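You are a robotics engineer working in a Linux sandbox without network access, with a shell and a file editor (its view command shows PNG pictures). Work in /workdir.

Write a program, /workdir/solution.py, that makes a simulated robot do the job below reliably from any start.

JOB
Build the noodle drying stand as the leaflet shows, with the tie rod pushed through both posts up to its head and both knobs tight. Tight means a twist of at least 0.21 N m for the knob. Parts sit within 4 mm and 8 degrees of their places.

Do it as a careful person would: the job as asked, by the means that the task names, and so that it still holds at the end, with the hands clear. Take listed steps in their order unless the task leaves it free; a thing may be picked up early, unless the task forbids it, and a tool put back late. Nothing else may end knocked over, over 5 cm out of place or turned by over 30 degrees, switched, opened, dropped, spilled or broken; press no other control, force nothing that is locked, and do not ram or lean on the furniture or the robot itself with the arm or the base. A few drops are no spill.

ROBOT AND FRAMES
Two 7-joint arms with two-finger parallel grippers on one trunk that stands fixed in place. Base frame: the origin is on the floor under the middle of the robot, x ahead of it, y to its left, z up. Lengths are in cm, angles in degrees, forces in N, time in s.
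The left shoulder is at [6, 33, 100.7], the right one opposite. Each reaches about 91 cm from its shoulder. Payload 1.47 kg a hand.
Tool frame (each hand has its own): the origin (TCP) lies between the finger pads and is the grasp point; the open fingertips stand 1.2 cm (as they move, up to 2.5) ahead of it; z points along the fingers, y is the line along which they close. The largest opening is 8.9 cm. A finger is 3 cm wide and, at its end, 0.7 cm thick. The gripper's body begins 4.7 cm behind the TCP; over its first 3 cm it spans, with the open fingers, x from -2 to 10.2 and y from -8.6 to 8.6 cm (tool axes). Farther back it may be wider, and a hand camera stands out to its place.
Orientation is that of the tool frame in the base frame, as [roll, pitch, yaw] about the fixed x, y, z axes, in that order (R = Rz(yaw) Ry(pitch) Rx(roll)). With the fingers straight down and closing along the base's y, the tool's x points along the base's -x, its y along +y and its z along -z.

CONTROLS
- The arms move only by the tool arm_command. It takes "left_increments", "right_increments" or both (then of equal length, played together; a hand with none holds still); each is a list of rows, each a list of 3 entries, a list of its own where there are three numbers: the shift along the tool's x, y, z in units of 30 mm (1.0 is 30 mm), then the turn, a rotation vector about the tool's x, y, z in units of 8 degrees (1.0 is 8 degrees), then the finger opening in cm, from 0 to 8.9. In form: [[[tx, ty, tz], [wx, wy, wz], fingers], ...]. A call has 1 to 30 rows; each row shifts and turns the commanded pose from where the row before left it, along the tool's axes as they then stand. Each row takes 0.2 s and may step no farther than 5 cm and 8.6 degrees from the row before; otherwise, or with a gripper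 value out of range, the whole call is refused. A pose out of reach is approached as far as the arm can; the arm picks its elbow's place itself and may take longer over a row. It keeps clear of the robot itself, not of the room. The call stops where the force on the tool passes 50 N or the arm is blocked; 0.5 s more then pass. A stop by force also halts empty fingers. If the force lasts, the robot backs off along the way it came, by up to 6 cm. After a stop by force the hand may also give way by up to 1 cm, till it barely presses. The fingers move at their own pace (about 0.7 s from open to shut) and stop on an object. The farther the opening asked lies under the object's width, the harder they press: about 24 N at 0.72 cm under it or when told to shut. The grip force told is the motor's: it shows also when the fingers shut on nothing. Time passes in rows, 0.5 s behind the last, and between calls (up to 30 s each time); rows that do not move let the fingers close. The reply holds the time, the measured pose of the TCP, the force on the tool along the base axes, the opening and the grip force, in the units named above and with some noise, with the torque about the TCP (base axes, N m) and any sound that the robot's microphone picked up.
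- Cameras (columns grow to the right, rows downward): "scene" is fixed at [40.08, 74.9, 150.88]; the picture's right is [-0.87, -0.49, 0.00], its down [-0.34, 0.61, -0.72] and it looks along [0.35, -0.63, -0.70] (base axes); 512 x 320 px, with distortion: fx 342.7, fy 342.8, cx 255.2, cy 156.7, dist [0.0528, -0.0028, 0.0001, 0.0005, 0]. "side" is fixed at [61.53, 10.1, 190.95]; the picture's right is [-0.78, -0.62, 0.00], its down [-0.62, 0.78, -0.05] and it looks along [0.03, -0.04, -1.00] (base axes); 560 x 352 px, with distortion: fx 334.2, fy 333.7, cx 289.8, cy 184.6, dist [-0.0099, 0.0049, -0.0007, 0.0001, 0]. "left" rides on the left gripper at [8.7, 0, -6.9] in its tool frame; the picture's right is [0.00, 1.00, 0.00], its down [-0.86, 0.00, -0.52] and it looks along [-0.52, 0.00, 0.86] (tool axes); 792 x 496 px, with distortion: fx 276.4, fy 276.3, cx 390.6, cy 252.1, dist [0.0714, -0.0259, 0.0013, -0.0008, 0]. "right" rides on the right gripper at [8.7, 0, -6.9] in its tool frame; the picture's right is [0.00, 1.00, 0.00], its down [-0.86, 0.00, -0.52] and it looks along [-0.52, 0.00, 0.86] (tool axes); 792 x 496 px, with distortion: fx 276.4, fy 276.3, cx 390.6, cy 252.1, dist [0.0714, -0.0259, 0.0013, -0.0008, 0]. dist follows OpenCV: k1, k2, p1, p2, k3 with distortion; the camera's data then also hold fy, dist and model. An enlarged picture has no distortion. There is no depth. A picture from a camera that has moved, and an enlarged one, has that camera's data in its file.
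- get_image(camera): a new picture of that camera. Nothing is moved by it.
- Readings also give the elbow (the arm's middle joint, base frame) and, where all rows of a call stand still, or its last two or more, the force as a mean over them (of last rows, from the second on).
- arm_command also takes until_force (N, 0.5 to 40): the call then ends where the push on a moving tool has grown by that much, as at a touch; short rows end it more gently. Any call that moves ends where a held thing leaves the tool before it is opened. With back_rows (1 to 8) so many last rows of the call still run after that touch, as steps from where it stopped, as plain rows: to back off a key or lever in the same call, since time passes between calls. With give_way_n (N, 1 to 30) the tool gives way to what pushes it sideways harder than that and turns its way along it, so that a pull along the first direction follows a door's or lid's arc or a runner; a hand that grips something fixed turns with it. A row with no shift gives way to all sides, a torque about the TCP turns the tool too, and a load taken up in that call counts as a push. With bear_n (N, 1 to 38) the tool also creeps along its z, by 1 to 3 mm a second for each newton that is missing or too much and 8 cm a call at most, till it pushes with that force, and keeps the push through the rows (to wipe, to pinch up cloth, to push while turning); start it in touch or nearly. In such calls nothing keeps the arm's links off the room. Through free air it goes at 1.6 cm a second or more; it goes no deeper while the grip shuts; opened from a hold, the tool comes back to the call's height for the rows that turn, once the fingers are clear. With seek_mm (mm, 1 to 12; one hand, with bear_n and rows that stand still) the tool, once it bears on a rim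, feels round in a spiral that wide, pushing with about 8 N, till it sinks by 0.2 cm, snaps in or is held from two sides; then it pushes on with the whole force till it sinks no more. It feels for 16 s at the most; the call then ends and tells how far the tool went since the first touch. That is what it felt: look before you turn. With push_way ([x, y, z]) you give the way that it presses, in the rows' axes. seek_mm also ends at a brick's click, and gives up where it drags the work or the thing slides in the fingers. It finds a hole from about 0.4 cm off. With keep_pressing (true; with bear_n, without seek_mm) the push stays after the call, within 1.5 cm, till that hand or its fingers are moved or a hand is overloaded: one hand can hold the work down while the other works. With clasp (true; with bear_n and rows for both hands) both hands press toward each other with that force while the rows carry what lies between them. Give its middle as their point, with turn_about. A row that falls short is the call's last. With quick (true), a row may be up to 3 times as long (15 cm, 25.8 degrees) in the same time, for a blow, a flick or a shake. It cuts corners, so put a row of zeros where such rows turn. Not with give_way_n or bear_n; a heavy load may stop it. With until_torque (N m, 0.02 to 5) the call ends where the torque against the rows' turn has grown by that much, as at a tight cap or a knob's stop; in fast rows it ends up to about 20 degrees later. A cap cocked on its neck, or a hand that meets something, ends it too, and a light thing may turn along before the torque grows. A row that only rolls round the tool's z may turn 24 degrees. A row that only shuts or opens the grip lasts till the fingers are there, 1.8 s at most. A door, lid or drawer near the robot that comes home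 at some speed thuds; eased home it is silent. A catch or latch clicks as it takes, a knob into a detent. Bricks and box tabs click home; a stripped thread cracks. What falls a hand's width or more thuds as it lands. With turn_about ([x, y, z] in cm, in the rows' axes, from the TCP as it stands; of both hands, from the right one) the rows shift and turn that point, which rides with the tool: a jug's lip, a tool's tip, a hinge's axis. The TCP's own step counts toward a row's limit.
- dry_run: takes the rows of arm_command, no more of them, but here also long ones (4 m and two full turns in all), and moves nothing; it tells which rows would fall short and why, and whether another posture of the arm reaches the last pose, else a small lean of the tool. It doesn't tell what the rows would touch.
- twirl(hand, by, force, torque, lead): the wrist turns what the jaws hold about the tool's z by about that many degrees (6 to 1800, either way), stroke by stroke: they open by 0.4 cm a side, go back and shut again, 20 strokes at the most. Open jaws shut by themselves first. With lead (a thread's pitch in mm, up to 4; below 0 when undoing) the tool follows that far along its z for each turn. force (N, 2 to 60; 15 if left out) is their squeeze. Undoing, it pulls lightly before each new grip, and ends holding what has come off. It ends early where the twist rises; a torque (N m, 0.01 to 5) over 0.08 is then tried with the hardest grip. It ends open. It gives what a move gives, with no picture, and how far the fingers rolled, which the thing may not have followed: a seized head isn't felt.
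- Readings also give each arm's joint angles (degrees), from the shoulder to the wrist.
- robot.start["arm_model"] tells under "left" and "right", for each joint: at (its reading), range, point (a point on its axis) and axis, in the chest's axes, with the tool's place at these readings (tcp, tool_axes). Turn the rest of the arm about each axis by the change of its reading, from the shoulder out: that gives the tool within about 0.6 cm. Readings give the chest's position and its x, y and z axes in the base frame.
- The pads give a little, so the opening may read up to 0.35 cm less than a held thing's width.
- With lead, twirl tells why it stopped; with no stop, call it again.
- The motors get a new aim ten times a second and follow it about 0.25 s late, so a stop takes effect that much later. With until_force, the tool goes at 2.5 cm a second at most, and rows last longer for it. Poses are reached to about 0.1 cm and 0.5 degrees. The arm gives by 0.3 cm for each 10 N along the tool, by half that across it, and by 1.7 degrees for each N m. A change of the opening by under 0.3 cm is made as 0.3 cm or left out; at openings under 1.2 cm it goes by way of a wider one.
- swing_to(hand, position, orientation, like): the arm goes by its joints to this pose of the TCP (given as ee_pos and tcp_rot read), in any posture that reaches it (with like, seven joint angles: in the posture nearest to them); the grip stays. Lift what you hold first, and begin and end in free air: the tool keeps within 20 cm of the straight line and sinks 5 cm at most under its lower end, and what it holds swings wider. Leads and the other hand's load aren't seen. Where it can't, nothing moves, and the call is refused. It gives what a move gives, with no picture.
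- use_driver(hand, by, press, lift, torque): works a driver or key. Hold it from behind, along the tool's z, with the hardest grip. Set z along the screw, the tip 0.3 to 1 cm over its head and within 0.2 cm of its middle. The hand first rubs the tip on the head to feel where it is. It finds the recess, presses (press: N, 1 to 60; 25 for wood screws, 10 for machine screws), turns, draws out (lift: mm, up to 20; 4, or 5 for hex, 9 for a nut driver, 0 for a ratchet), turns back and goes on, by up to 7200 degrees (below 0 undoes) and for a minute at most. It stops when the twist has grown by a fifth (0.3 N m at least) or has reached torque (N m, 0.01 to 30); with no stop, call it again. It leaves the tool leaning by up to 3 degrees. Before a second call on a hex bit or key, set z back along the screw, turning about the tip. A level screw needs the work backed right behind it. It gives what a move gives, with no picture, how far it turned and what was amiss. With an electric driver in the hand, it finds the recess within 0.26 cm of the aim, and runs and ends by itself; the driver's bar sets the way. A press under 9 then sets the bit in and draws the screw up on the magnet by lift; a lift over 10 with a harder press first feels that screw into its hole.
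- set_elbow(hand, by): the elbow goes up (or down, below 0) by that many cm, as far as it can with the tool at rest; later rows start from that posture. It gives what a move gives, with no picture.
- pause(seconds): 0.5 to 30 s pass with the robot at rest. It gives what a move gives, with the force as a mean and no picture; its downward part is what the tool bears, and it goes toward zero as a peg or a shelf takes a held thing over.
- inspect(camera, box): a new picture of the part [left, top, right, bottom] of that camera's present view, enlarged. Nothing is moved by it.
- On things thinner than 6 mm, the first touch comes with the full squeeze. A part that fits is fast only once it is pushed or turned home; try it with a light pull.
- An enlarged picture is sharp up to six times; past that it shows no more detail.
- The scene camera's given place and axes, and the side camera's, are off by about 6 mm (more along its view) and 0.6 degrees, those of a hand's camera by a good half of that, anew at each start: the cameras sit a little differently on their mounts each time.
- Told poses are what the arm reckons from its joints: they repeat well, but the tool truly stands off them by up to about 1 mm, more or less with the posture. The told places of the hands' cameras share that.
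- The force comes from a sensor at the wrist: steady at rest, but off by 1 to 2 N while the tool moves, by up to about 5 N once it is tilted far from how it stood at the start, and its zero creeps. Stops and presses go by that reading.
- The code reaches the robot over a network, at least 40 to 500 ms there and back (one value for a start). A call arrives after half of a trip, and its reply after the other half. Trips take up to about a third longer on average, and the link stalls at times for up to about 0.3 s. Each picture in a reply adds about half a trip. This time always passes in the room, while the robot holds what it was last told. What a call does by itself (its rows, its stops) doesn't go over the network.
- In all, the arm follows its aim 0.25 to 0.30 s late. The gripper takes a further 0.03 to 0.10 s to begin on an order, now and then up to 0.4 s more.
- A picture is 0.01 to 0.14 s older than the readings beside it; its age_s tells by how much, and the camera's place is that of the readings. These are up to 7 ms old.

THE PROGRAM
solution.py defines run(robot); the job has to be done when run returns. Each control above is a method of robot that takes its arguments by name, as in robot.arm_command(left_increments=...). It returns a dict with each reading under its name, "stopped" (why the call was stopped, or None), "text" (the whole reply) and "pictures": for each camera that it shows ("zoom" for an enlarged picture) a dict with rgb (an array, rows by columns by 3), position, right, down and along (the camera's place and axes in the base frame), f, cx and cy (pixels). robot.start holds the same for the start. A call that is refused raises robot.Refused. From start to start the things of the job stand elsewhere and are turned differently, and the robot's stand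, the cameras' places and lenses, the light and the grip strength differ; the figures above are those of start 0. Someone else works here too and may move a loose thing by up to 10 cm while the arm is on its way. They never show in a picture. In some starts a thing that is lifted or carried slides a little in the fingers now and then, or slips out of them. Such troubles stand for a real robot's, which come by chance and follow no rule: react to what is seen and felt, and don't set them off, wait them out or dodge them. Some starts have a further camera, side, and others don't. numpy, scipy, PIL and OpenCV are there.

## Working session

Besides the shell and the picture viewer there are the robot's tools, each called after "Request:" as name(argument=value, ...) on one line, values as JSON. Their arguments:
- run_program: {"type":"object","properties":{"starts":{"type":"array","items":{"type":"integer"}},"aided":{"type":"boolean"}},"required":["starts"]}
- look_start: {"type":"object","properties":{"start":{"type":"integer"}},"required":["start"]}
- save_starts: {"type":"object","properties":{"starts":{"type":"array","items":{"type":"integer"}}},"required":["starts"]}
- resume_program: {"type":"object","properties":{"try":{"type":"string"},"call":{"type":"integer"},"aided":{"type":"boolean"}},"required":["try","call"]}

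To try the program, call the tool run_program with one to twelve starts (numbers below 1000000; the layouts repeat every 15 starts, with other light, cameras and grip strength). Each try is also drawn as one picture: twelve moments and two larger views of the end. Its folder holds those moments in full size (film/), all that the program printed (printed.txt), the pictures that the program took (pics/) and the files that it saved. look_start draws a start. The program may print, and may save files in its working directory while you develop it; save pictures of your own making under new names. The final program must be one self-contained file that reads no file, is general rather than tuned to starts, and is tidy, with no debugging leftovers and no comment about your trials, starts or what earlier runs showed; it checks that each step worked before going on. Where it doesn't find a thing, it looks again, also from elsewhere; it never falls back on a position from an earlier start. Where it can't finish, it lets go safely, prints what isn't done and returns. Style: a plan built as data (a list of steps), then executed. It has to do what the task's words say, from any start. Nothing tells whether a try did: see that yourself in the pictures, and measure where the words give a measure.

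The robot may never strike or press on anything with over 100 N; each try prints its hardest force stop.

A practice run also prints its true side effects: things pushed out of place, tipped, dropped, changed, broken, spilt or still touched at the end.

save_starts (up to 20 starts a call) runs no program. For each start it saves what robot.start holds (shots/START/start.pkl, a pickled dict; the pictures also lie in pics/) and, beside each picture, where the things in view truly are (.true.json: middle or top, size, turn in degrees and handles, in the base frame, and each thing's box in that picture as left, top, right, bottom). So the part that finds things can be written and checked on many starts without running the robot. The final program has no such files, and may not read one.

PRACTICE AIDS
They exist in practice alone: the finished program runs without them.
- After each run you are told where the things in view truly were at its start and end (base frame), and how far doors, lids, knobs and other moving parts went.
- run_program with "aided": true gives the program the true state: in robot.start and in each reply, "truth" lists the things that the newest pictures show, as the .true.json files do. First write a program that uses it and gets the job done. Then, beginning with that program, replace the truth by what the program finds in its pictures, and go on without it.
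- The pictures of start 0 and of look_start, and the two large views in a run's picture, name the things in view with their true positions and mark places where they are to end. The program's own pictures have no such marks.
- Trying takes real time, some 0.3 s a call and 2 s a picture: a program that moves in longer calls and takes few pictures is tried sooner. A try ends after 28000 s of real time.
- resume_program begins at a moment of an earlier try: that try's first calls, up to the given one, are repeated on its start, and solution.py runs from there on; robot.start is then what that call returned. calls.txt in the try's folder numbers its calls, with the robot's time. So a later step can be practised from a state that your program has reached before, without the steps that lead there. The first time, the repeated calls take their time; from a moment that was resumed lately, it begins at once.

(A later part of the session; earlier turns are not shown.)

```bash
cd /workdir && ls && wc -l src/*.py dev/*.py && cat src/10_geom.py src/20_models.py
```

```text
__pycache__
build.sh
dbuild.sh
dev
lay.py
pics
runs
shots
solution.py
src
start0
   70 src/10_geom.py
  154 src/20_models.py
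  140 src/30_vision.py
  109 src/35_search.py
  105 src/40_motion.py
  185 src/50_job.py
   71 src/60_steps.py
   13 src/90_plan.py
   41 dev/devrun.py
   48 dev/dims.py
   23 dev/e1.py
    9 dev/e2.py
   34 dev/e3.py
   38 dev/e4.py
   16 dev/e5.py
   32 dev/hooks.py
   25 dev/kin.py
   39 dev/lib0.py
   41 dev/off.py
   29 dev/t_find.py
   22 dev/vis0.py
 1244 total
"""Builds the noodle drying stand: pan, posts, tie rod, notched bars, knobs and drying rods.

Lengths are in cm, angles in degrees. A pose is a 4 x 4 matrix. The parts are found and measured
in the hand cameras' pictures by fitting models of their edges; every joint is made by feel.
"""
import cv2
import numpy as np
from scipy.spatial.transform import Rotation

X, Y, Z = np.eye(3)


class Trouble(Exception):
    """A step did not go as planned; it may be tried again."""


# ---------------------------------------------------------------- geometry

def unit(v):
    return np.asarray(v, float) / np.linalg.norm(v)


def rot(axis, degrees):
    return Rotation.from_rotvec(unit(axis) * degrees, degrees=True).as_matrix()


def rotvec(R):
    return Rotation.from_matrix(R[:3, :3]).as_rotvec(degrees=True)


def pose(p=(0, 0, 0), R=np.eye(3)):
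    T = np.eye(4)
    T[:3, :3], T[:3, 3] = R, p
    return T


def twist(d):
    """The pose that shifts by d[:3] and turns by the rotation vector d[3:]."""
    return pose(d[:3], Rotation.from_rotvec(d[3:], degrees=True).as_matrix())


def untwist(T):
    return np.concatenate([T[:3, 3], rotvec(T)])


def inv(T):
    return pose(-T[:3, :3].T @ T[:3, 3], T[:3, :3].T)


def apply(T, points):
    return np.asarray(points, float) @ T[:3, :3].T + T[:3, 3]


def shifted(T, by):
    return pose(by) @ T


def heading(v):
    return np.degrees(np.arctan2(v[1], v[0]))


def angle_between(a, b):
    return np.degrees(np.arccos(np.clip(unit(a) @ unit(b), -1, 1)))


def turn_onto(a, b):
    """The smallest rotation that takes direction a to direction b."""
    axis = np.cross(a, b)
    return np.eye(3) if np.linalg.norm(axis) < 1e-9 else rot(axis, angle_between(a, b))


# ---------------------------------------------------------------- the kit

class Shape:
    """A solid made of boxes (x0, x1, y0, y1, z0, z1) and of cylinders (radius, z0, z1) round z."""

    def __init__(self, boxes=(), cylinders=(), spacing=0.3, trusted=None):
        b = np.array(boxes, float).reshape(-1, 3, 2)
        self.low, self.high = b.min(2), b.max(2)
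        self.cylinders, self.spacing, self.trusted = list(cylinders), spacing, trusted
        self.creases = self._creases()

    def contains(self, P):
        return ((P[:, None] > self.low) & (P[:, None] < self.high)).all(2).any(1)

    def _steps(self, a, b):
        n = max(1, int(abs(b - a) / self.spacing))
        return a + (b - a) * (np.arange(n) + 0.5) / n

    def _creases(self):
        """Rows of point, tangent, the two faces' normals, and 1 for an outer edge or 0 for an inner."""
        rows, axes = [np.zeros((0, 13))], np.eye(3)
        for low, high in zip(self.low, self.high):
            for k, si, sj in np.ndindex(3, 2, 2):
                i, j = (k + 1) % 3, (k + 2) % 3
                along = self._steps(low[k], high[k])
                P = np.zeros((len(along), 3))
                P[:, k], P[:, i], P[:, j] = along, (low, high)[si][i], (low, high)[sj][j]
                a, b = axes[i] * (2 * si - 1), axes[j] * (2 * sj - 1)
                on_a, on_b, across = (self.contains(P + 0.005 * d) for d in (a - b, b - a, a + b))
                for keep, n1, n2, outer in ((~on_a & ~on_b & ~across, a, b, 1),
                                            (on_b & across & ~on_a, a, -b, 0),
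                                            (on_a & across & ~on_b, -a, b, 0)):
                    rows.append(np.c_[P[keep], np.tile(np.r_[axes[k], n1, n2, outer], (keep.sum(), 1))])
        for radius, z0, z1 in self.cylinders:
            t = self._steps(0, 2 * np.pi * radius) / radius
            out, one = np.c_[np.cos(t), np.sin(t), 0 * t], np.ones((len(t), 1))
            for z, face in ((z0, -Z), (z1, Z)):
                if not any(r > radius and a - 0.01 < z < b + 0.01 for r, a, b in self.cylinders):
                    rows.append(np.c_[out * radius + z * Z, np.cross(Z, out), out, one * face, one])
        return np.vstack(rows)

    def outline(self, eye):
        """Points and tangents of the edges that face the eye, and each one's outward direction
        (zero where the edge is no silhouette)."""
        c = self.creases
        sight = eye - c[:, :3]
        sight /= np.linalg.norm(sight, axis=1, keepdims=True)
        facing = np.sort(np.c_[(sight * c[:, 6:9]).sum(1), (sight * c[:, 9:12]).sum(1)], axis=1)
        outer = c[:, 12] > 0
        rim = outer & (facing[:, 0] <= 0) & (facing[:, 1] > 0)
        keep = rim | (facing[:, 0] > np.where(outer, 0.2, 0.0))
        rows = [np.c_[c[:, :6], (c[:, 6:9] + c[:, 9:12]) * rim[:, None]][keep]]
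        distance = np.hypot(eye[0], eye[1])
        for radius, z0, z1 in self.cylinders:
            for side in (-1, 1) if distance > 1.5 * radius else ():
                t = np.arctan2(eye[1], eye[0]) + side * np.arccos(radius / distance)
                out, z = np.array([np.cos(t), np.sin(t), 0]), self._steps(z0, z1)
                rows.append(np.c_[out * radius + z[:, None] * Z, np.tile(np.r_[Z, out], (len(z), 1))])
        rows = np.vstack(rows)
        if self.trusted:
            rows = rows[self.trusted(rows[:, :3])]
        return rows[:, :3], rows[:, 3:6], rows[:, 6:]

    def hides(self, eye, P, grow):
        """Whether the solid, grown by that much, lies between the eye and each point."""
        d = P - eye
        d[np.abs(d) < 1e-9] = 1e-9
        t0, t1 = (self.low - grow - eye) / d[:, None], (self.high + grow - eye) / d[:, None]
        enter, leave = np.minimum(t0, t1).max(2), np.maximum(t0, t1).min(2)
        hidden = (np.maximum(enter, 0) < np.minimum(leave, 1)).any(1)
        for radius, z0, z1 in self.cylinders:
            a, b = (d[:, :2] ** 2).sum(1), d[:, :2] @ eye[:2]
            root = np.sqrt(np.maximum(b * b - a * (eye[:2] @ eye[:2] - (radius + grow) ** 2), 0))
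            ends = np.sort(np.c_[z0 - grow - eye[2], z1 + grow - eye[2]] / d[:, 2:], axis=1)
            hidden |= (np.maximum((-b - root) / a, ends[:, 0]).clip(0)
                       < np.minimum((-b + root) / a, ends[:, 1]).clip(None, 1))
        return hidden


def mirrored(boxes, axis):
    """The boxes and their mirror images across the plane normal to that axis."""
    sign = np.ones(6)
    sign[2 * axis:2 * axis + 2] = -1
    return list(boxes) + [tuple(sign * b) for b in boxes]


# Board: origin in the middle of its top, y along it.
BOARD_THICK, SOCKET_Y, SOCKET_DEPTH, SOCKET, CLEAT_HIGH = 2.84, 12.98, 2.5, 1.165, 0.58
BOARD = Shape(mirrored([(SOCKET, 7.48, -15.98, 15.98, -2.7, 0), (5.18, 5.73, -2.98, 2.98, 0, CLEAT_HIGH)], 0)
              + mirrored([(-SOCKET, SOCKET, SOCKET_Y + SOCKET, 15.98, -2.7, 0),
                          (1.02, 3.98, 9.69, 10.23, 0, CLEAT_HIGH), (-3.98, -1.02, 9.69, 10.23, 0, CLEAT_HIGH)], 1)
              + [(-SOCKET, SOCKET, SOCKET - SOCKET_Y, SOCKET_Y - SOCKET, -2.7, 0)], spacing=0.4)

# Pan: origin under the middle of its floor, y along it. Only the straight parts of its rim are matched.
PAN_X, PAN_Y, PAN_HIGH, PAN_WALL = 5.03, 9.52, 2.15, 0.12
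PAN = Shape(mirrored([(PAN_X - PAN_WALL, PAN_X, 1.2 - PAN_Y, PAN_Y - 1.2, 0, PAN_HIGH)], 0)
            + mirrored([(1.2 - PAN_X, PAN_X - 1.2, PAN_Y - PAN_WALL, PAN_Y, 0, PAN_HIGH)], 1),
            trusted=lambda P: (P[:, 2] > PAN_HIGH - 0.01) & ((np.abs(P[:, 0]) > PAN_X - 0.01)
                                                            | (np.abs(P[:, 1]) > PAN_Y - 0.01)))

# Post: origin in the middle of its foot, z toward the stud, y along the cross hole.
POST_HALF, HOLE_Z, HOLE, SHOULDER_Z, TENON_Z, STUD_Z = 1.095, 9.48, 0.675, 18.97, 20.66, 22.37
POST = Shape(mirrored([(HOLE, POST_HALF, -POST_HALF, POST_HALF, HOLE_Z - HOLE, HOLE_Z + HOLE)], 0)
             + [(-0.9, 0.9, -0.9, 0.9, 0, 0.19),
                (-POST_HALF, POST_HALF, -POST_HALF, POST_HALF, 0.19, HOLE_Z - HOLE),
                (-POST_HALF, POST_HALF, -POST_HALF, POST_HALF, HOLE_Z + HOLE, SHOULDER_Z),
                (-0.595, 0.595, -0.595, 0.595, SHOULDER_Z, TENON_Z)], [(0.28, TENON_Z, STUD_Z)], spacing=0.25)

# Notched bar: origin in the middle of its underside, x along it.
BAR_LONG, BAR_HALF, BAR_HIGH, NOTCH_FLOOR, MORTISE, NOTCHES = 22.76, 1.195, 1.98, 0.98, 0.64, (3.6, 6.6, 9.6)
BAR = Shape(mirrored([(x0, x1, -BAR_HALF, BAR_HALF, z0, z1) for x0, x1, z0, z1 in (
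    (MORTISE, BAR_LONG / 2, 0, NOTCH_FLOOR), (MORTISE, 2.9, NOTCH_FLOOR, BAR_HIGH),
    (4.3, 5.9, NOTCH_FLOOR, 1.75), (4.44, 5.76, 1.75, BAR_HIGH),
    (7.3, 8.9, NOTCH_FLOOR, 1.75), (7.44, 8.76, 1.75, BAR_HIGH),
    (10.3, BAR_LONG / 2, NOTCH_FLOOR, 1.75), (10.44, BAR_LONG / 2, 1.75, BAR_HIGH))], 0)
    + mirrored([(-MORTISE, MORTISE, MORTISE, BAR_HALF, 0, BAR_HIGH)], 1), spacing=0.25)

# Tie rod: origin under its head, z toward the tip.
TIE_LONG, TIE_RADIUS, HEAD_LONG, HEAD_RADIUS = 29.15, 0.595, 1.97, 1.085
TIE = Shape(cylinders=[(HEAD_RADIUS, -HEAD_LONG, 0), (TIE_RADIUS, 0, TIE_LONG - 0.25),
                       (0.42, TIE_LONG - 0.25, TIE_LONG)], spacing=0.25)

# Knob: origin in the middle of its underside.
KNOB_HIGH, KNOB_RADIUS, NECK_HIGH = 2.2, 1.48, 0.8
KNOB = Shape(cylinders=[(1.03, 0, NECK_HIGH), (KNOB_RADIUS, NECK_HIGH, 1.97), (1.27, 1.97, KNOB_HIGH)], spacing=0.15)

# Drying rod: origin in its middle, z along it.
ROD_LONG, ROD_RADIUS = 31.9, 0.597
ROD = Shape(cylinders=[(ROD_RADIUS, -ROD_LONG / 2, ROD_LONG / 2)], spacing=0.25)


def fingertip(gap):
    """How far the fingertips stand ahead of the TCP: they swing on 5.5 cm links."""
    return np.sqrt(5.5 ** 2 - (gap / 2 - 0.9) ** 2) - 3.0


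def gripper(gap):
    """Boxes round the fingers and the gripper's body, in the tool frame."""
    tip, y = fingertip(gap), gap / 2
    return Shape(mirrored([(-1.5, 1.5, y, y + 0.7, tip - 2, tip), (-1.6, 1.6, y, y + 1.3, tip - 6.5, tip - 1.6),
                           (-2, 2, y, y + 2.0, tip - 6.5, tip - 4.0), (-2, 2, y, y + 3.2, -7, tip - 5.5),
                           (-2, 2, y, 7, -9, tip - 6.5)], 1) + [(-3.8, 3.8, -6.5, 6.5, -16, -7.5)], spacing=20)


class Part:
    """A thing and its pose: in the base frame, or in the tool frame of the hand that holds it."""

    def __init__(self, name, shape, T):
        self.name, self.shape, self.T, self.hand = name, shape, T, None

    def pose_in(self, view):
        return view.tools[self.hand.side] @ self.T if self.hand else self.T
```

```bash
cd /workdir && cat src/30_vision.py src/35_search.py
```

```text
# ---------------------------------------------------------------- pictures

class Mount:
    """How a hand camera truly sits, relative to its told pose."""

    def __init__(self):
        self.T, self.margin = np.eye(4), 0.6


class View:
    """One picture with its camera, and where both grippers were when it was taken."""

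    def __init__(self, picture, mount, tools, gaps):
        self.rgb = np.asarray(picture["rgb"], np.float32)
        axes = Rotation.from_matrix(np.c_[picture["right"], picture["down"], picture["along"]])
        self.told, self.mount = pose(picture["position"], axes.as_matrix()), mount
        self.T = np.eye(4)
        self.focal = np.array([picture["f"], picture.get("fy", picture["f"])])
        self.centre = np.array([picture["cx"], picture["cy"]])
        self.dist = list(picture.get("dist", [0] * 5))
        self.tools, self.grippers = tools, {side: gripper(gap) for side, gap in gaps.items()}
        self.size = np.array(self.rgb.shape[1::-1])
        grey = self.rgb.mean(2, keepdims=True)
        self.contrast = cv2.GaussianBlur(grey + 1.5 * (self.rgb - grey), (0, 0), 0.6)

    @property
    def camera(self):
        return self.told @ self.mount.T @ self.T

    def pixels(self, C):
        """Pixels of points given in the camera's frame; far outside the picture if not in view."""
        depth = np.maximum(C[..., 2], 1e-3)
        x, y = (C[..., 0] / depth).clip(-9, 9), (C[..., 1] / depth).clip(-9, 9)
        k1, k2, p1, p2, k3 = self.dist
        r2 = x * x + y * y
        gain = 1 + r2 * (k1 + r2 * (k2 + r2 * k3))
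        uv = np.stack([x * gain + 2 * p1 * x * y + p2 * (r2 + 2 * x * x),
                       y * gain + 2 * p2 * x * y + p1 * (r2 + 2 * y * y)], -1) * self.focal + self.centre
        return np.where((r2 < 2.4)[..., None], uv, -1e3)

    def project(self, P):
        return self.pixels(apply(inv(self.camera), P))

    def shows(self, P, others=(), border=4):
        """Which points lie in the picture, hidden neither by a gripper nor by one of the other parts."""
        uv, eye = self.project(P), self.camera[:3, 3]
        seen = ((uv > border) & (uv < self.size - 1 - border)).all(1)
        solids = [(self.tools[side], shape, self.mount.margin) for side, shape in self.grippers.items()]
        solids += [(part.pose_in(self), part.shape, -0.03) for part in others]
        for T, shape, grow in solids:
            if seen.any():
                seen[seen] = ~shape.hides(apply(inv(T), eye), apply(inv(T), P[seen]), grow)
        return seen

    def sample(self, image, uv):
        uv = uv.astype(np.float32)
        return cv2.remap(image, uv[..., 0], uv[..., 1], cv2.INTER_CUBIC, borderMode=cv2.BORDER_REPLICATE)


class Edges:
    """The visible edge points of a part in a view, each matched to a colour step in the picture."""

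    def __init__(self, view, part, scene, reach):
        self.view, self.part = view, part
        T = part.pose_in(view)
        P, tangent, outward = part.shape.outline(apply(inv(T), view.camera[:3, 3]))
        seen = view.shows(apply(T, P), [p for p in scene if p is not part] + [part])
        P, tangent, outward = P[seen], tangent[seen], outward[seen]
        uv = view.project(apply(T, P))
        along = (view.project(apply(T, P + 0.01 * tangent)) - uv) / 0.01
        length = np.linalg.norm(along, axis=1)
        long_enough = length * part.shape.spacing > 0.6
        self.P, uv, outward = P[long_enough], uv[long_enough], outward[long_enough]
        along = along[long_enough] / length[long_enough, None]
        self.normal = along[:, ::-1] * [1, -1]
        self.weight = np.minimum(length[long_enough] * part.shape.spacing / 3, 1)
        self.target, self.found = uv, np.zeros(len(uv), bool)
        if len(uv):
            self._match(uv, along, reach)

    def _match(self, uv, along, reach):
        steps = np.arange(-reach - 1.5, reach + 1.6, 0.5)
        line = uv[:, None] + steps[:, None] * self.normal[:, None]
        profile = sum(self.view.sample(self.view.contrast, line + k * along[:, None]) for k in (-1, 0, 1)) / 3
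        slope = np.linalg.norm(profile[:, 2:] - profile[:, :-2], axis=2)
        before, here, after = slope[:, :-2], slope[:, 1:-1], slope[:, 2:]
        offsets = steps[2:-2]
        merit = np.where((here >= before) & (here > after), here, 0) * np.exp(-(offsets / reach) ** 2)
        rows, best = np.arange(len(uv)), merit.argmax(1)
        a, b, c = before[rows, best], here[rows, best], after[rows, best]
        offset = offsets[best] + 0.25 * (a - c) / np.minimum(a - 2 * b + c, -1e-6)
        self.found = (merit[rows, best] > 0) & (b > 4)
        self.target = uv + np.where(self.found, offset, 0)[:, None] * self.normal
        self.weight = self.weight * self.found * np.minimum(b / 15, 1)

    def linearise(self):
        """Each point's distance from its match in pixels, and how that changes with the part's
        and with the camera's twist."""
        T = inv(self.view.camera) @ self.part.pose_in(self.view)
        C = apply(T, self.P)
        uv = self.view.pixels(C)
        g = np.stack([((self.view.pixels(C + 1e-4 * e) - uv) * self.normal).sum(1) / 1e-4 for e in (X, Y, Z)], 1)
        g, per_degree = g.clip(-1e3, 1e3), np.pi / 180
        by_part = np.c_[g @ T[:3, :3], np.cross(self.P, g @ T[:3, :3]) * per_degree]
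        return ((uv - self.target) * self.normal).sum(1), by_part, -np.c_[g, np.cross(C, g) * per_degree]

    def hits(self):
        return self.found & (np.abs(self.linearise()[0]) < 1.0)


def fit(pairs, unknowns, scene, reaches=(6, 4, 2.5, 2)):
    """Adjusts the unknowns until the parts' edges lie on those in the pictures.

    pairs are (view, part). unknowns maps a part, mount or view to how uncertain its pose is, as six
    spreads in its own frame. Returns the share of edge points that match, and their number.
    """
    slot = {thing: slice(6 * i, 6 * i + 6) for i, thing in enumerate(unknowns)}
    first = {thing: thing.T.copy() for thing in unknowns}
    stiffness = np.concatenate([np.maximum(spread, 1e-4) for spread in unknowns.values()]) ** -2.0
    for reach in reaches:
        matched = [Edges(view, part, scene, reach) for view, part in pairs]
        for cutoff in (1.5 * reach, reach, 0.7 * reach, 0.7 * reach):
            H = np.diag(stiffness)
            b = -stiffness * np.concatenate([untwist(inv(first[thing]) @ thing.T) for thing in unknowns])
            for edges in matched:
                r, by_part, by_camera = edges.linearise()
                J = np.zeros((len(r), len(b)))
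                for thing, block in ((edges.part, by_part), (edges.view, by_camera), (edges.view.mount, by_camera)):
                    if thing in slot:
                        J[:, slot[thing]] = block
                w = edges.weight * np.maximum(1 - (r / cutoff) ** 2, 0) ** 2
                H += J.T @ (J * w[:, None])
                b -= J.T @ (r * w)
            step = np.linalg.solve(H, b)
            for thing in unknowns:
                thing.T = thing.T @ twist(step[slot[thing]])
    hits = np.concatenate([edges.hits() for edges in matched])
    return hits.sum() / max(len(hits), 1), int(hits.sum())


# ---------------------------------------------------------------- finding parts

AREA, CELL = np.array([[51.0, -66.0], [100.0, 66.0]]), 0.25
ON_ITS_SIDE = rot(Y, 90)


class Kind:
    """How a kind of part looks from above, and the poses in which it can lie (its length along x)."""

    def __init__(self, name, shape, colour, length, width, height, rests):
        self.name, self.shape, self.colour, self.rests = name, shape, colour, rests
        self.length, self.width, self.height = length, width, height

    def doubt(self, T):
        """Rods lie in holders, so that their height and slope are open too."""
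        return spread(T, 1, 0.3, 3, 1) if self.shape in (TIE, ROD) else spread(T, 1, 0.05, 3, 0)


def both_ways(rests):
    return [pose(R=rot(Z, turn)) @ T for T in rests for turn in (0, 180)]


KINDS = {kind.name: kind for kind in (
    Kind("board", BOARD, "wood", 32, 15, BOARD_THICK, [pose(BOARD_THICK * Z, rot(Z, 90))]),
    Kind("pan", PAN, "metal", 19, 10, 1.5, [pose(R=rot(Z, 90))]),
    Kind("post", POST, "wood", 19.6, 2.3, 2.0,
         both_ways([pose([-9.8, 0, POST_HALF], ON_ITS_SIDE @ rot(Z, roll)) for roll in (0, 90)])),
    Kind("tie rod", TIE, "metal", 29, 1.2, 1.8, both_ways([pose([-TIE_LONG / 2, 0, 1.8], ON_ITS_SIDE)])),
    Kind("bar", BAR, "dark", BAR_LONG, 2.5, 1.5, [pose()]),
    Kind("knob", KNOB, "red", 2.7, 2.7, 1.6, [pose()]),
    Kind("rod", ROD, "wood", ROD_LONG, 1.2, 1.8, [pose(1.8 * Z, ON_ITS_SIDE)]))}


def spread(T, shift, lift, yaw, tilt):
    """The spreads, in a part's own frame, for so much doubt across the table, in height, and in angle."""
    up = T[2, :3] ** 2
    return np.r_[np.sqrt(up * lift ** 2 + (1 - up) * shift ** 2), np.sqrt(up * yaw ** 2 + (1 - up) * tilt ** 2)]


def colour_map(views, colour, height, standing):
    """How far each cell of the table, at that height, has the colour; and which cells are seen."""
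    cells = np.stack(np.meshgrid(*(np.arange(a, b, CELL) for a, b in AREA.T), [height], indexing="ij"), -1)[:, :, 0]
    total, weight = np.zeros(cells.shape[:2]), np.zeros(cells.shape[:2])
    for view in views:
        coarse = cells[::3, ::3]
        seen = view.shows(coarse.reshape(-1, 3), standing).reshape(coarse.shape[:2])
        seen = np.kron(seen, np.ones((3, 3), bool))[:len(cells), :cells.shape[1]]
        if seen.sum() < 100:
            continue
        c = np.log(view.sample(view.rgb, view.project(cells)).clip(0) + 4)
        c = np.stack([c[..., 0] - c[..., 2], c[..., 0] - c[..., 1], c.mean(2)], -1)
        table = c[seen][c[seen][:, 0] < np.percentile(c[seen][:, 0], 40)]
        warm, red, bright = np.moveaxis(c - np.median(table, axis=0), -1, 0)
        margins = {"wood": (warm - 0.6, bright + 0.2, 0.72 - red), "dark": (warm - 0.45, -0.05 - bright, 0.85 - red),
                   "red": (red - 0.72,), "metal": (warm - 0.2, 0.65 - warm, bright + 0.2)}[colour]
        sight = view.camera[:3, 3] - cells
        steep = seen * (sight[..., 2] / np.linalg.norm(sight, axis=2)) ** 12
        total += steep * (0.5 + 5 * np.min(margins, axis=0)).clip(0, 1)
        weight += steep
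    return (total / np.maximum(weight, 1e-12)).astype(np.float32), weight > 0


def patches(kind, views, table, standing, most):
    """Poses on the table of the best patches that have the kind's colour and outline."""
    shade, seen = colour_map(views, kind.colour, table + kind.height, standing)
    n = int((np.hypot(kind.length, kind.width) / 2 + 2) / CELL)
    u, v = np.mgrid[-n:n + 1, -n:n + 1] * CELL
    yaws, scores = np.arange(-90, 90, 2 if kind.length > 5 else 90), []
    for c, s in zip(np.cos(np.radians(yaws)), np.sin(np.radians(yaws))):
        end, side = np.abs(u * c + v * s) - kind.length / 2, np.abs(v * c - u * s) - kind.width / 2
        inside, flanks, ends = (end < 0) & (side < 0), (end < 0) & (side > 0.3) & (side < 1.3), \
            (side < 0) & (end > 0.3) & (end < 1.8)
        kernel = inside / inside.sum() - 0.8 * flanks / flanks.sum() - 0.2 * ends / ends.sum()
        scores.append(cv2.filter2D(np.where(seen, shade, 0.25).astype(np.float32), -1, kernel.astype(np.float32),
                                   borderType=cv2.BORDER_CONSTANT))
    best, yaw = np.max(scores, axis=0), yaws[np.argmax(scores, axis=0)]
    x, y = np.indices(best.shape) * CELL + AREA[0][:, None, None]
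    found = []
    while len(found) < most and best.max() > 0.4:
        at = np.unravel_index(best.argmax(), best.shape)
        T = pose([x[at], y[at], table], rot(Z, yaw[at]))
        u, v = ((x - x[at]) * T[0, k] + (y - y[at]) * T[1, k] for k in (0, 1))
        best[(np.abs(u) < kind.length * 0.8) & (np.abs(v) < kind.width / 2 + 1)] = 0
        found.append(T)
    return found


def best_fit(part, guesses, doubt, views, scene, reaches=(6, 4, 2.5, 2)):
    """Fits the part from each guessed pose and keeps the best. Returns the share and number of matches."""
    results = []
    for guess in guesses:
        part.T = guess
        share, count = fit([(view, part) for view in views], {part: doubt(guess)}, scene, reaches)
        results.append((share * count / (count + 20), share, count, part.T))
    _, share, count, part.T = max(results, key=lambda result: result[0])
    return share, count


def find(kind, views, table, scene, most):
    """Parts of that kind that lie on the table, the surest first, each with its share of matching edges."""
    found = []
    for patch in patches(kind, views, table, scene, most + 2):
        part = Part(kind.name, kind.shape, patch)
        share, count = best_fit(part, [patch @ rest for rest in kind.rests], kind.doubt, views, scene)
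        if share > 0.5 and count > 40:
            found.append((share, part))
    return sorted(found, key=lambda item: -item[0])
```

```bash
cd /workdir && cat src/40_motion.py src/50_job.py
```

```text
# ---------------------------------------------------------------- the arms

def facing(yaw, lean=0.0):
    """Tool orientation: fingers down, camera toward yaw, then the fingers leant that way too."""
    return rot(Z, yaw) @ rot(Y, -lean) @ np.diag([1.0, -1.0, -1.0])


class Hand:
    """One arm with its gripper and camera."""

    def __init__(self, rig, side):
        self.rig, self.side, self.sign = rig, side, 1 if side == "left" else -1
        self.mount, self.opening, self.load = Mount(), 8.9, None
        model = rig.robot.start["arm_model"][side]
        joints, tool_z = np.array(model["point"]), np.array(model["tool_axes"][2])
        self.shoulder = joints[0] + rig.robot.start["chest position"]
        self.arm_length = np.linalg.norm(joints[3] - joints[0]) + np.linalg.norm(joints[4] - joints[3])
        wrist = model["tcp"] - joints[4]
        self.hand_length, self.wrist_offset = wrist @ tool_z, np.linalg.norm(np.cross(wrist, tool_z))

    def read(self, reply):
        R = Rotation.from_euler("xyz", reply[self.side + "_tcp_rot"], degrees=True).as_matrix()
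        self.T = pose(reply[self.side + "_ee_pos"], R)
        self.force, self.torque, self.joints = (np.array(reply[self.side + key], float)
                                                for key in ("_ft_force", "_wrist_torque", "_joint angles"))
        self.gap = reply[self.side + "_finger_gap"]

    def spare(self, T):
        """How much of the arm's length is left over with the tool at that pose."""
        d = T[:3, 3] - self.hand_length * T[:3, 2] - self.shoulder
        return self.arm_length - np.hypot(d @ T[:3, 2], np.linalg.norm(np.cross(d, T[:3, 2])) - self.wrist_offset)

    def rows(self, goals, step, turn):
        rows, here = [], self.T
        for goal in goals:
            shift, spin = goal[:3, 3] - here[:3, 3], rotvec(inv(here) @ goal)
            n = int(max(np.linalg.norm(shift) / step, np.linalg.norm(spin) / turn)) + 1
            for i in range(n):
                R = here[:3, :3] @ Rotation.from_rotvec(spin * i / n, degrees=True).as_matrix()
                rows.append([(R.T @ shift / n / 3).tolist(), (spin / n / 8).tolist(), self.opening])
            here = goal
        return rows

    def play(self, rows, **options):
        return self.rig.call("arm_command", **{self.side + "_increments": rows}, **options)

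    def go(self, *goals, step=4.0, turn=8.0, **options):
        """Moves straight through the poses; a stop on the way is trouble unless a touch was asked for."""
        rows = self.rows(goals, step, turn)
        for first in range(0, len(rows), 30):
            reply = self.play(rows[first:first + 30], **options)
            if reply["stopped"]:
                if not options:
                    raise Trouble(f"the {self.side} hand was stopped: {reply['stopped']}")
                return reply
        if not options and np.linalg.norm(self.T[:3, 3] - goals[-1][:3, 3]) > 1.0:
            raise Trouble(f"the {self.side} hand could not get to {goals[-1][:3, 3].round(1)}")
        return reply

    def settle(self, goal, within=0.04, degrees=0.2):
        """Corrects what is left of the servo's error."""
        for _ in range(4):
            error = untwist(inv(self.T) @ goal)
            if np.linalg.norm(error[:3]) < within and np.linalg.norm(error[3:]) < degrees:
                return
            self.go(goal, step=1.0, turn=2.0)

    def grip(self, opening):
        self.opening = float(opening)
        self.play([[[0, 0, 0], [0, 0, 0], self.opening]])

    def swing(self, goal):
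        """Goes by the joints to a pose in free air, with the elbow up and every joint far from its ends."""
        toward = heading(goal[:3, 3] - self.shoulder)
        like = [-self.sign * toward, 10, 0, 100, 0, 60, 0]
        self.rig.call("swing_to", hand=self.side, position=goal[:3, 3].tolist(), like=like,
                      orientation=Rotation.from_matrix(goal[:3, :3]).as_euler("xyz", degrees=True).tolist())


class Rig:
    """The robot's two hands, kept up to date with every reply."""

    def __init__(self, robot):
        self.robot = robot
        self.left, self.right = self.hands = [Hand(self, side) for side in ("left", "right")]
        for hand in self.hands:
            hand.read(robot.start)

    def call(self, name, **arguments):
        try:
            reply = getattr(self.robot, name)(**arguments)
        except self.robot.Refused as refusal:
            raise Trouble(f"{name} was refused: {refusal}")
        if "left_ee_pos" in reply:
            for hand in self.hands:
                hand.read(reply)
        return reply

    def view(self, hand, picture):
        return View(picture, hand.mount, {h.side: h.T for h in self.hands}, {h.side: h.gap for h in self.hands})

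    def look(self, hand):
        return self.view(hand, self.call("get_image", camera=hand.side)["pictures"][hand.side])


# ---------------------------------------------------------------- the workplace

TABLE_GUESS = 74.0
KIT = {"pan": 1, "post": 2, "tie rod": 1, "bar": 2, "knob": 2, "rod": 6}
VIEW_DOUBT = [0.05, 0.05, 0.05, 0.06, 0.06, 0.06]


def home(hand):
    return pose([42, hand.sign * 38, 110], facing(0, 20))


def overview(hand, y):
    return pose([63, hand.sign * y, 107], facing(0, 28))


class Job:
    """The robot, and what is known of the board, the parts built onto it and those still loose."""

    def __init__(self, robot):
        self.rig = Rig(robot)
        self.left, self.right = self.rig.hands
        self.table, self.board, self.built, self.loose = TABLE_GUESS, None, {}, []

    def other(self, hand):
        return self.left if hand is self.right else self.right

    @property
    def stand(self):
        return [self.board] + list(self.built.values())

    @property
    def scene(self):
        return self.stand + self.loose + [hand.load for hand in self.rig.hands if hand.load]

    def on_board(self, x, y, z, R=np.eye(3)):
        return self.board.T @ pose([x, y, z], R)

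    def look_from(self, hand, T):
        hand.go(T)
        return self.rig.look(hand)

    def withdraw(self, hand):
        """Takes the hand up and back to its place beside the table."""
        above = shifted(hand.T, max(0, self.table + 34 - hand.T[2, 3]) * Z)
        above[0, 3] = min(above[0, 3], 62)
        hand.go(above, home(hand))

    # -- looking

    def survey(self):
        """Finds the board, calibrates both hand cameras on it, and finds the loose parts."""
        for hand in self.rig.hands:
            hand.swing(home(hand))
        wide, close = [], []
        for hand in self.rig.hands:
            wide += [self.look_from(hand, overview(hand, y)) for y in (33, 8)]
            if self.board is None:
                self.find_board(wide)
            centre, s = self.board.T[:3, 3], hand.sign
            close += [wide[-1]] + [self.look_from(hand, pose(centre + offset, R)) for offset, R in (
                ([-7, s * 5, 15], facing(-s * 80)), ([5, s * 3, 12], facing(0, 44)),
                ([-4, s * 13, 13], facing(s * 85)))]
            self.withdraw(hand)
        unknowns = {self.board: [1, 1, 1, 0, 0, 3], self.left.mount: [0.4] * 6, self.right.mount: [0.4] * 6}
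        pairs = [(view, self.board) for view in close]
        fit(pairs, unknowns, [], (12, 8, 6, 4))
        share, _ = fit(pairs, {**unknowns, **{view: np.multiply(VIEW_DOUBT, 0.6) for view in close}}, [], (4, 2.5, 2))
        if share < 0.75:
            self.board = None
            raise Trouble("the pictures of the board do not agree")
        self.table = self.board.T[2, 3] - BOARD_THICK
        for hand in self.rig.hands:
            hand.mount.margin = 0.15
        for name in KIT:
            self.take_stock(name, wide)

    def find_board(self, views):
        found = find(KINDS["board"], views, self.table, [], 1)
        if not found:
            raise Trouble("the board is not in sight")
        self.board = found[0][1]
        if self.board.T[0, 0] < 0:
            self.board.T = self.board.T @ pose(R=rot(Z, 180))

    def take_stock(self, name, views):
        """Notes anew where the loose parts of that kind lie."""
        self.loose = [part for part in self.loose if part.name != name]
        wanted = KIT[name] - sum(part.name == name for part in self.scene)
        self.loose += [part for _, part in find(KINDS[name], views, self.table, self.stand, wanted)[:wanted]]

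    def watch_from_side(self, hand):
        """Sets a free hand where its camera sees the whole stand from its end."""
        T = self.on_board(-10, hand.sign * 34, 23, facing(-hand.sign * 68, 60))
        if np.linalg.norm(hand.T[:3, 3] - T[:3, 3]) > 2:
            hand.go(T)

    def follow_stand(self, views, own=None):
        """Measures the board anew in the views, and moves what is built on it along."""
        before = self.board.T.copy()
        unknowns = {self.board: [0.3, 0.3, 0.05, 0, 0, 0.5], **{view: VIEW_DOUBT for view in views if view is not own}}
        share, count = fit([(view, self.board) for view in views], unknowns, self.scene)
        if share < 0.6:
            self.board.T = before
            raise Trouble("the board is no longer where it was")
        for part in self.built.values():
            part.T = self.board.T @ inv(before) @ part.T

    # -- handling

    def choose(self, name, key):
        parts = [part for part in self.loose if part.name == name]
        if not parts:
            raise Trouble(f"no loose {name} is in sight")
        return min(parts, key=key)

    def reachable(self, hand, poses, spare=1.2):
        """The first of the poses that the arm reaches with some length to spare."""
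        for T in poses:
            if hand.spare(T) > spare:
                return T
        raise Trouble(f"out of the {hand.side} hand's reach")

    def pick(self, hand, part, grasp, width, margin=0.8):
        """Takes a loose part. grasp(part) gives the tool's pose; the part is measured twice on the way in."""
        kind, views = KINDS[part.name], []
        hand.opening = min(8.9, width + 2 * margin + 2)
        for back in (11, 4):
            goal = grasp(part)
            goal = shifted(goal, back * (0.6 * Z - 0.4 * goal[:3, 2]) - back * 0.3 * unit(goal[:3, 3] - hand.shoulder))
            if back == 4:
                goal, hand.opening = shifted(grasp(part), back * Z), width + 2 * margin
            views.append(self.look_from(hand, goal))
            guesses = [part.T] + [shifted(part.T, d * part.T[:3, 2]) for d in (-0.6, 0.6)]
            share, count = best_fit(part, guesses, kind.doubt, views, self.scene, (8, 5, 3, 2))
            note("pick", part, share, count, views, self.scene)
            if share < 0.55 or count < 40:
                raise Trouble(f"the {part.name} is not where it was")
        goal = grasp(part)
        hand.go(shifted(goal, 3 * Z))
        if hand.go(goal, step=1.0, until_force=6)["stopped"] and hand.T[2, 3] > goal[2, 3] + 0.3:
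            raise Trouble(f"the fingers met something on their way to the {part.name}")
        hand.settle(goal, 0.08, 0.4)
        hand.grip(0)
        if abs(hand.gap - width + 0.12) > 0.35:
            raise Trouble(f"the fingers did not close on the {part.name}")
        self.loose.remove(part)
        part.T, part.hand, hand.load = inv(hand.T) @ part.T, hand, part

    def measure_load(self, hand, views, doubt=(0.5, 0.05, 0.5, 0.5, 3, 0.5)):
        """Measures how the held part sits in the fingers; it may have slid or turned between the pads."""
        part = hand.load
        grip = pose(part.T[:3, 3] * 0)
        guesses = [twist([x, 0, z, 0, turn, 0]) @ part.T for x, z, turn in (
            (0, 0, 0), (0.7, 0, 0), (-0.7, 0, 0), (0, 0.7, 0), (0, -0.7, 0), (0, 0, 4), (0, 0, -4))]
        before = part.T
        share, count = best_fit(part, guesses, lambda T: [0.5, 0.5, 0.5, 3, 3, 3], views, self.scene, (8, 5, 3, 2))
        note("load", part, share, count, views, self.scene, untwist(part.T @ inv(before)))
        if share < 0.5 or count < 40:
            raise Trouble(f"the {part.name} is not seen in the fingers")

    def aim(self, hand, target, watcher=None):
        """Brings the held part to the pose target(), by what the cameras show of it and of the stand."""
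        for _ in range(3):
            hand.go(target() @ inv(hand.load.T))
            views = [self.rig.look(h) for h in (hand, watcher) if h]
            self.follow_stand(views, views[0])
            self.measure_load(hand, views)
            error = untwist(inv(target()) @ hand.T @ hand.load.T)
            note("aim error", error)
            if np.linalg.norm(error[:3]) < 0.5 and np.linalg.norm(error[3:]) < 2:
                break
        hand.settle(target() @ inv(hand.load.T))

    def let_go(self, hand, name, margin=0.6):
        part = hand.load
        part.T, part.hand, hand.load = hand.T @ part.T, None, None
        self.built[name] = part
        hand.grip(hand.gap + 2 * margin)
        return part


def note(*things):
    pass
```

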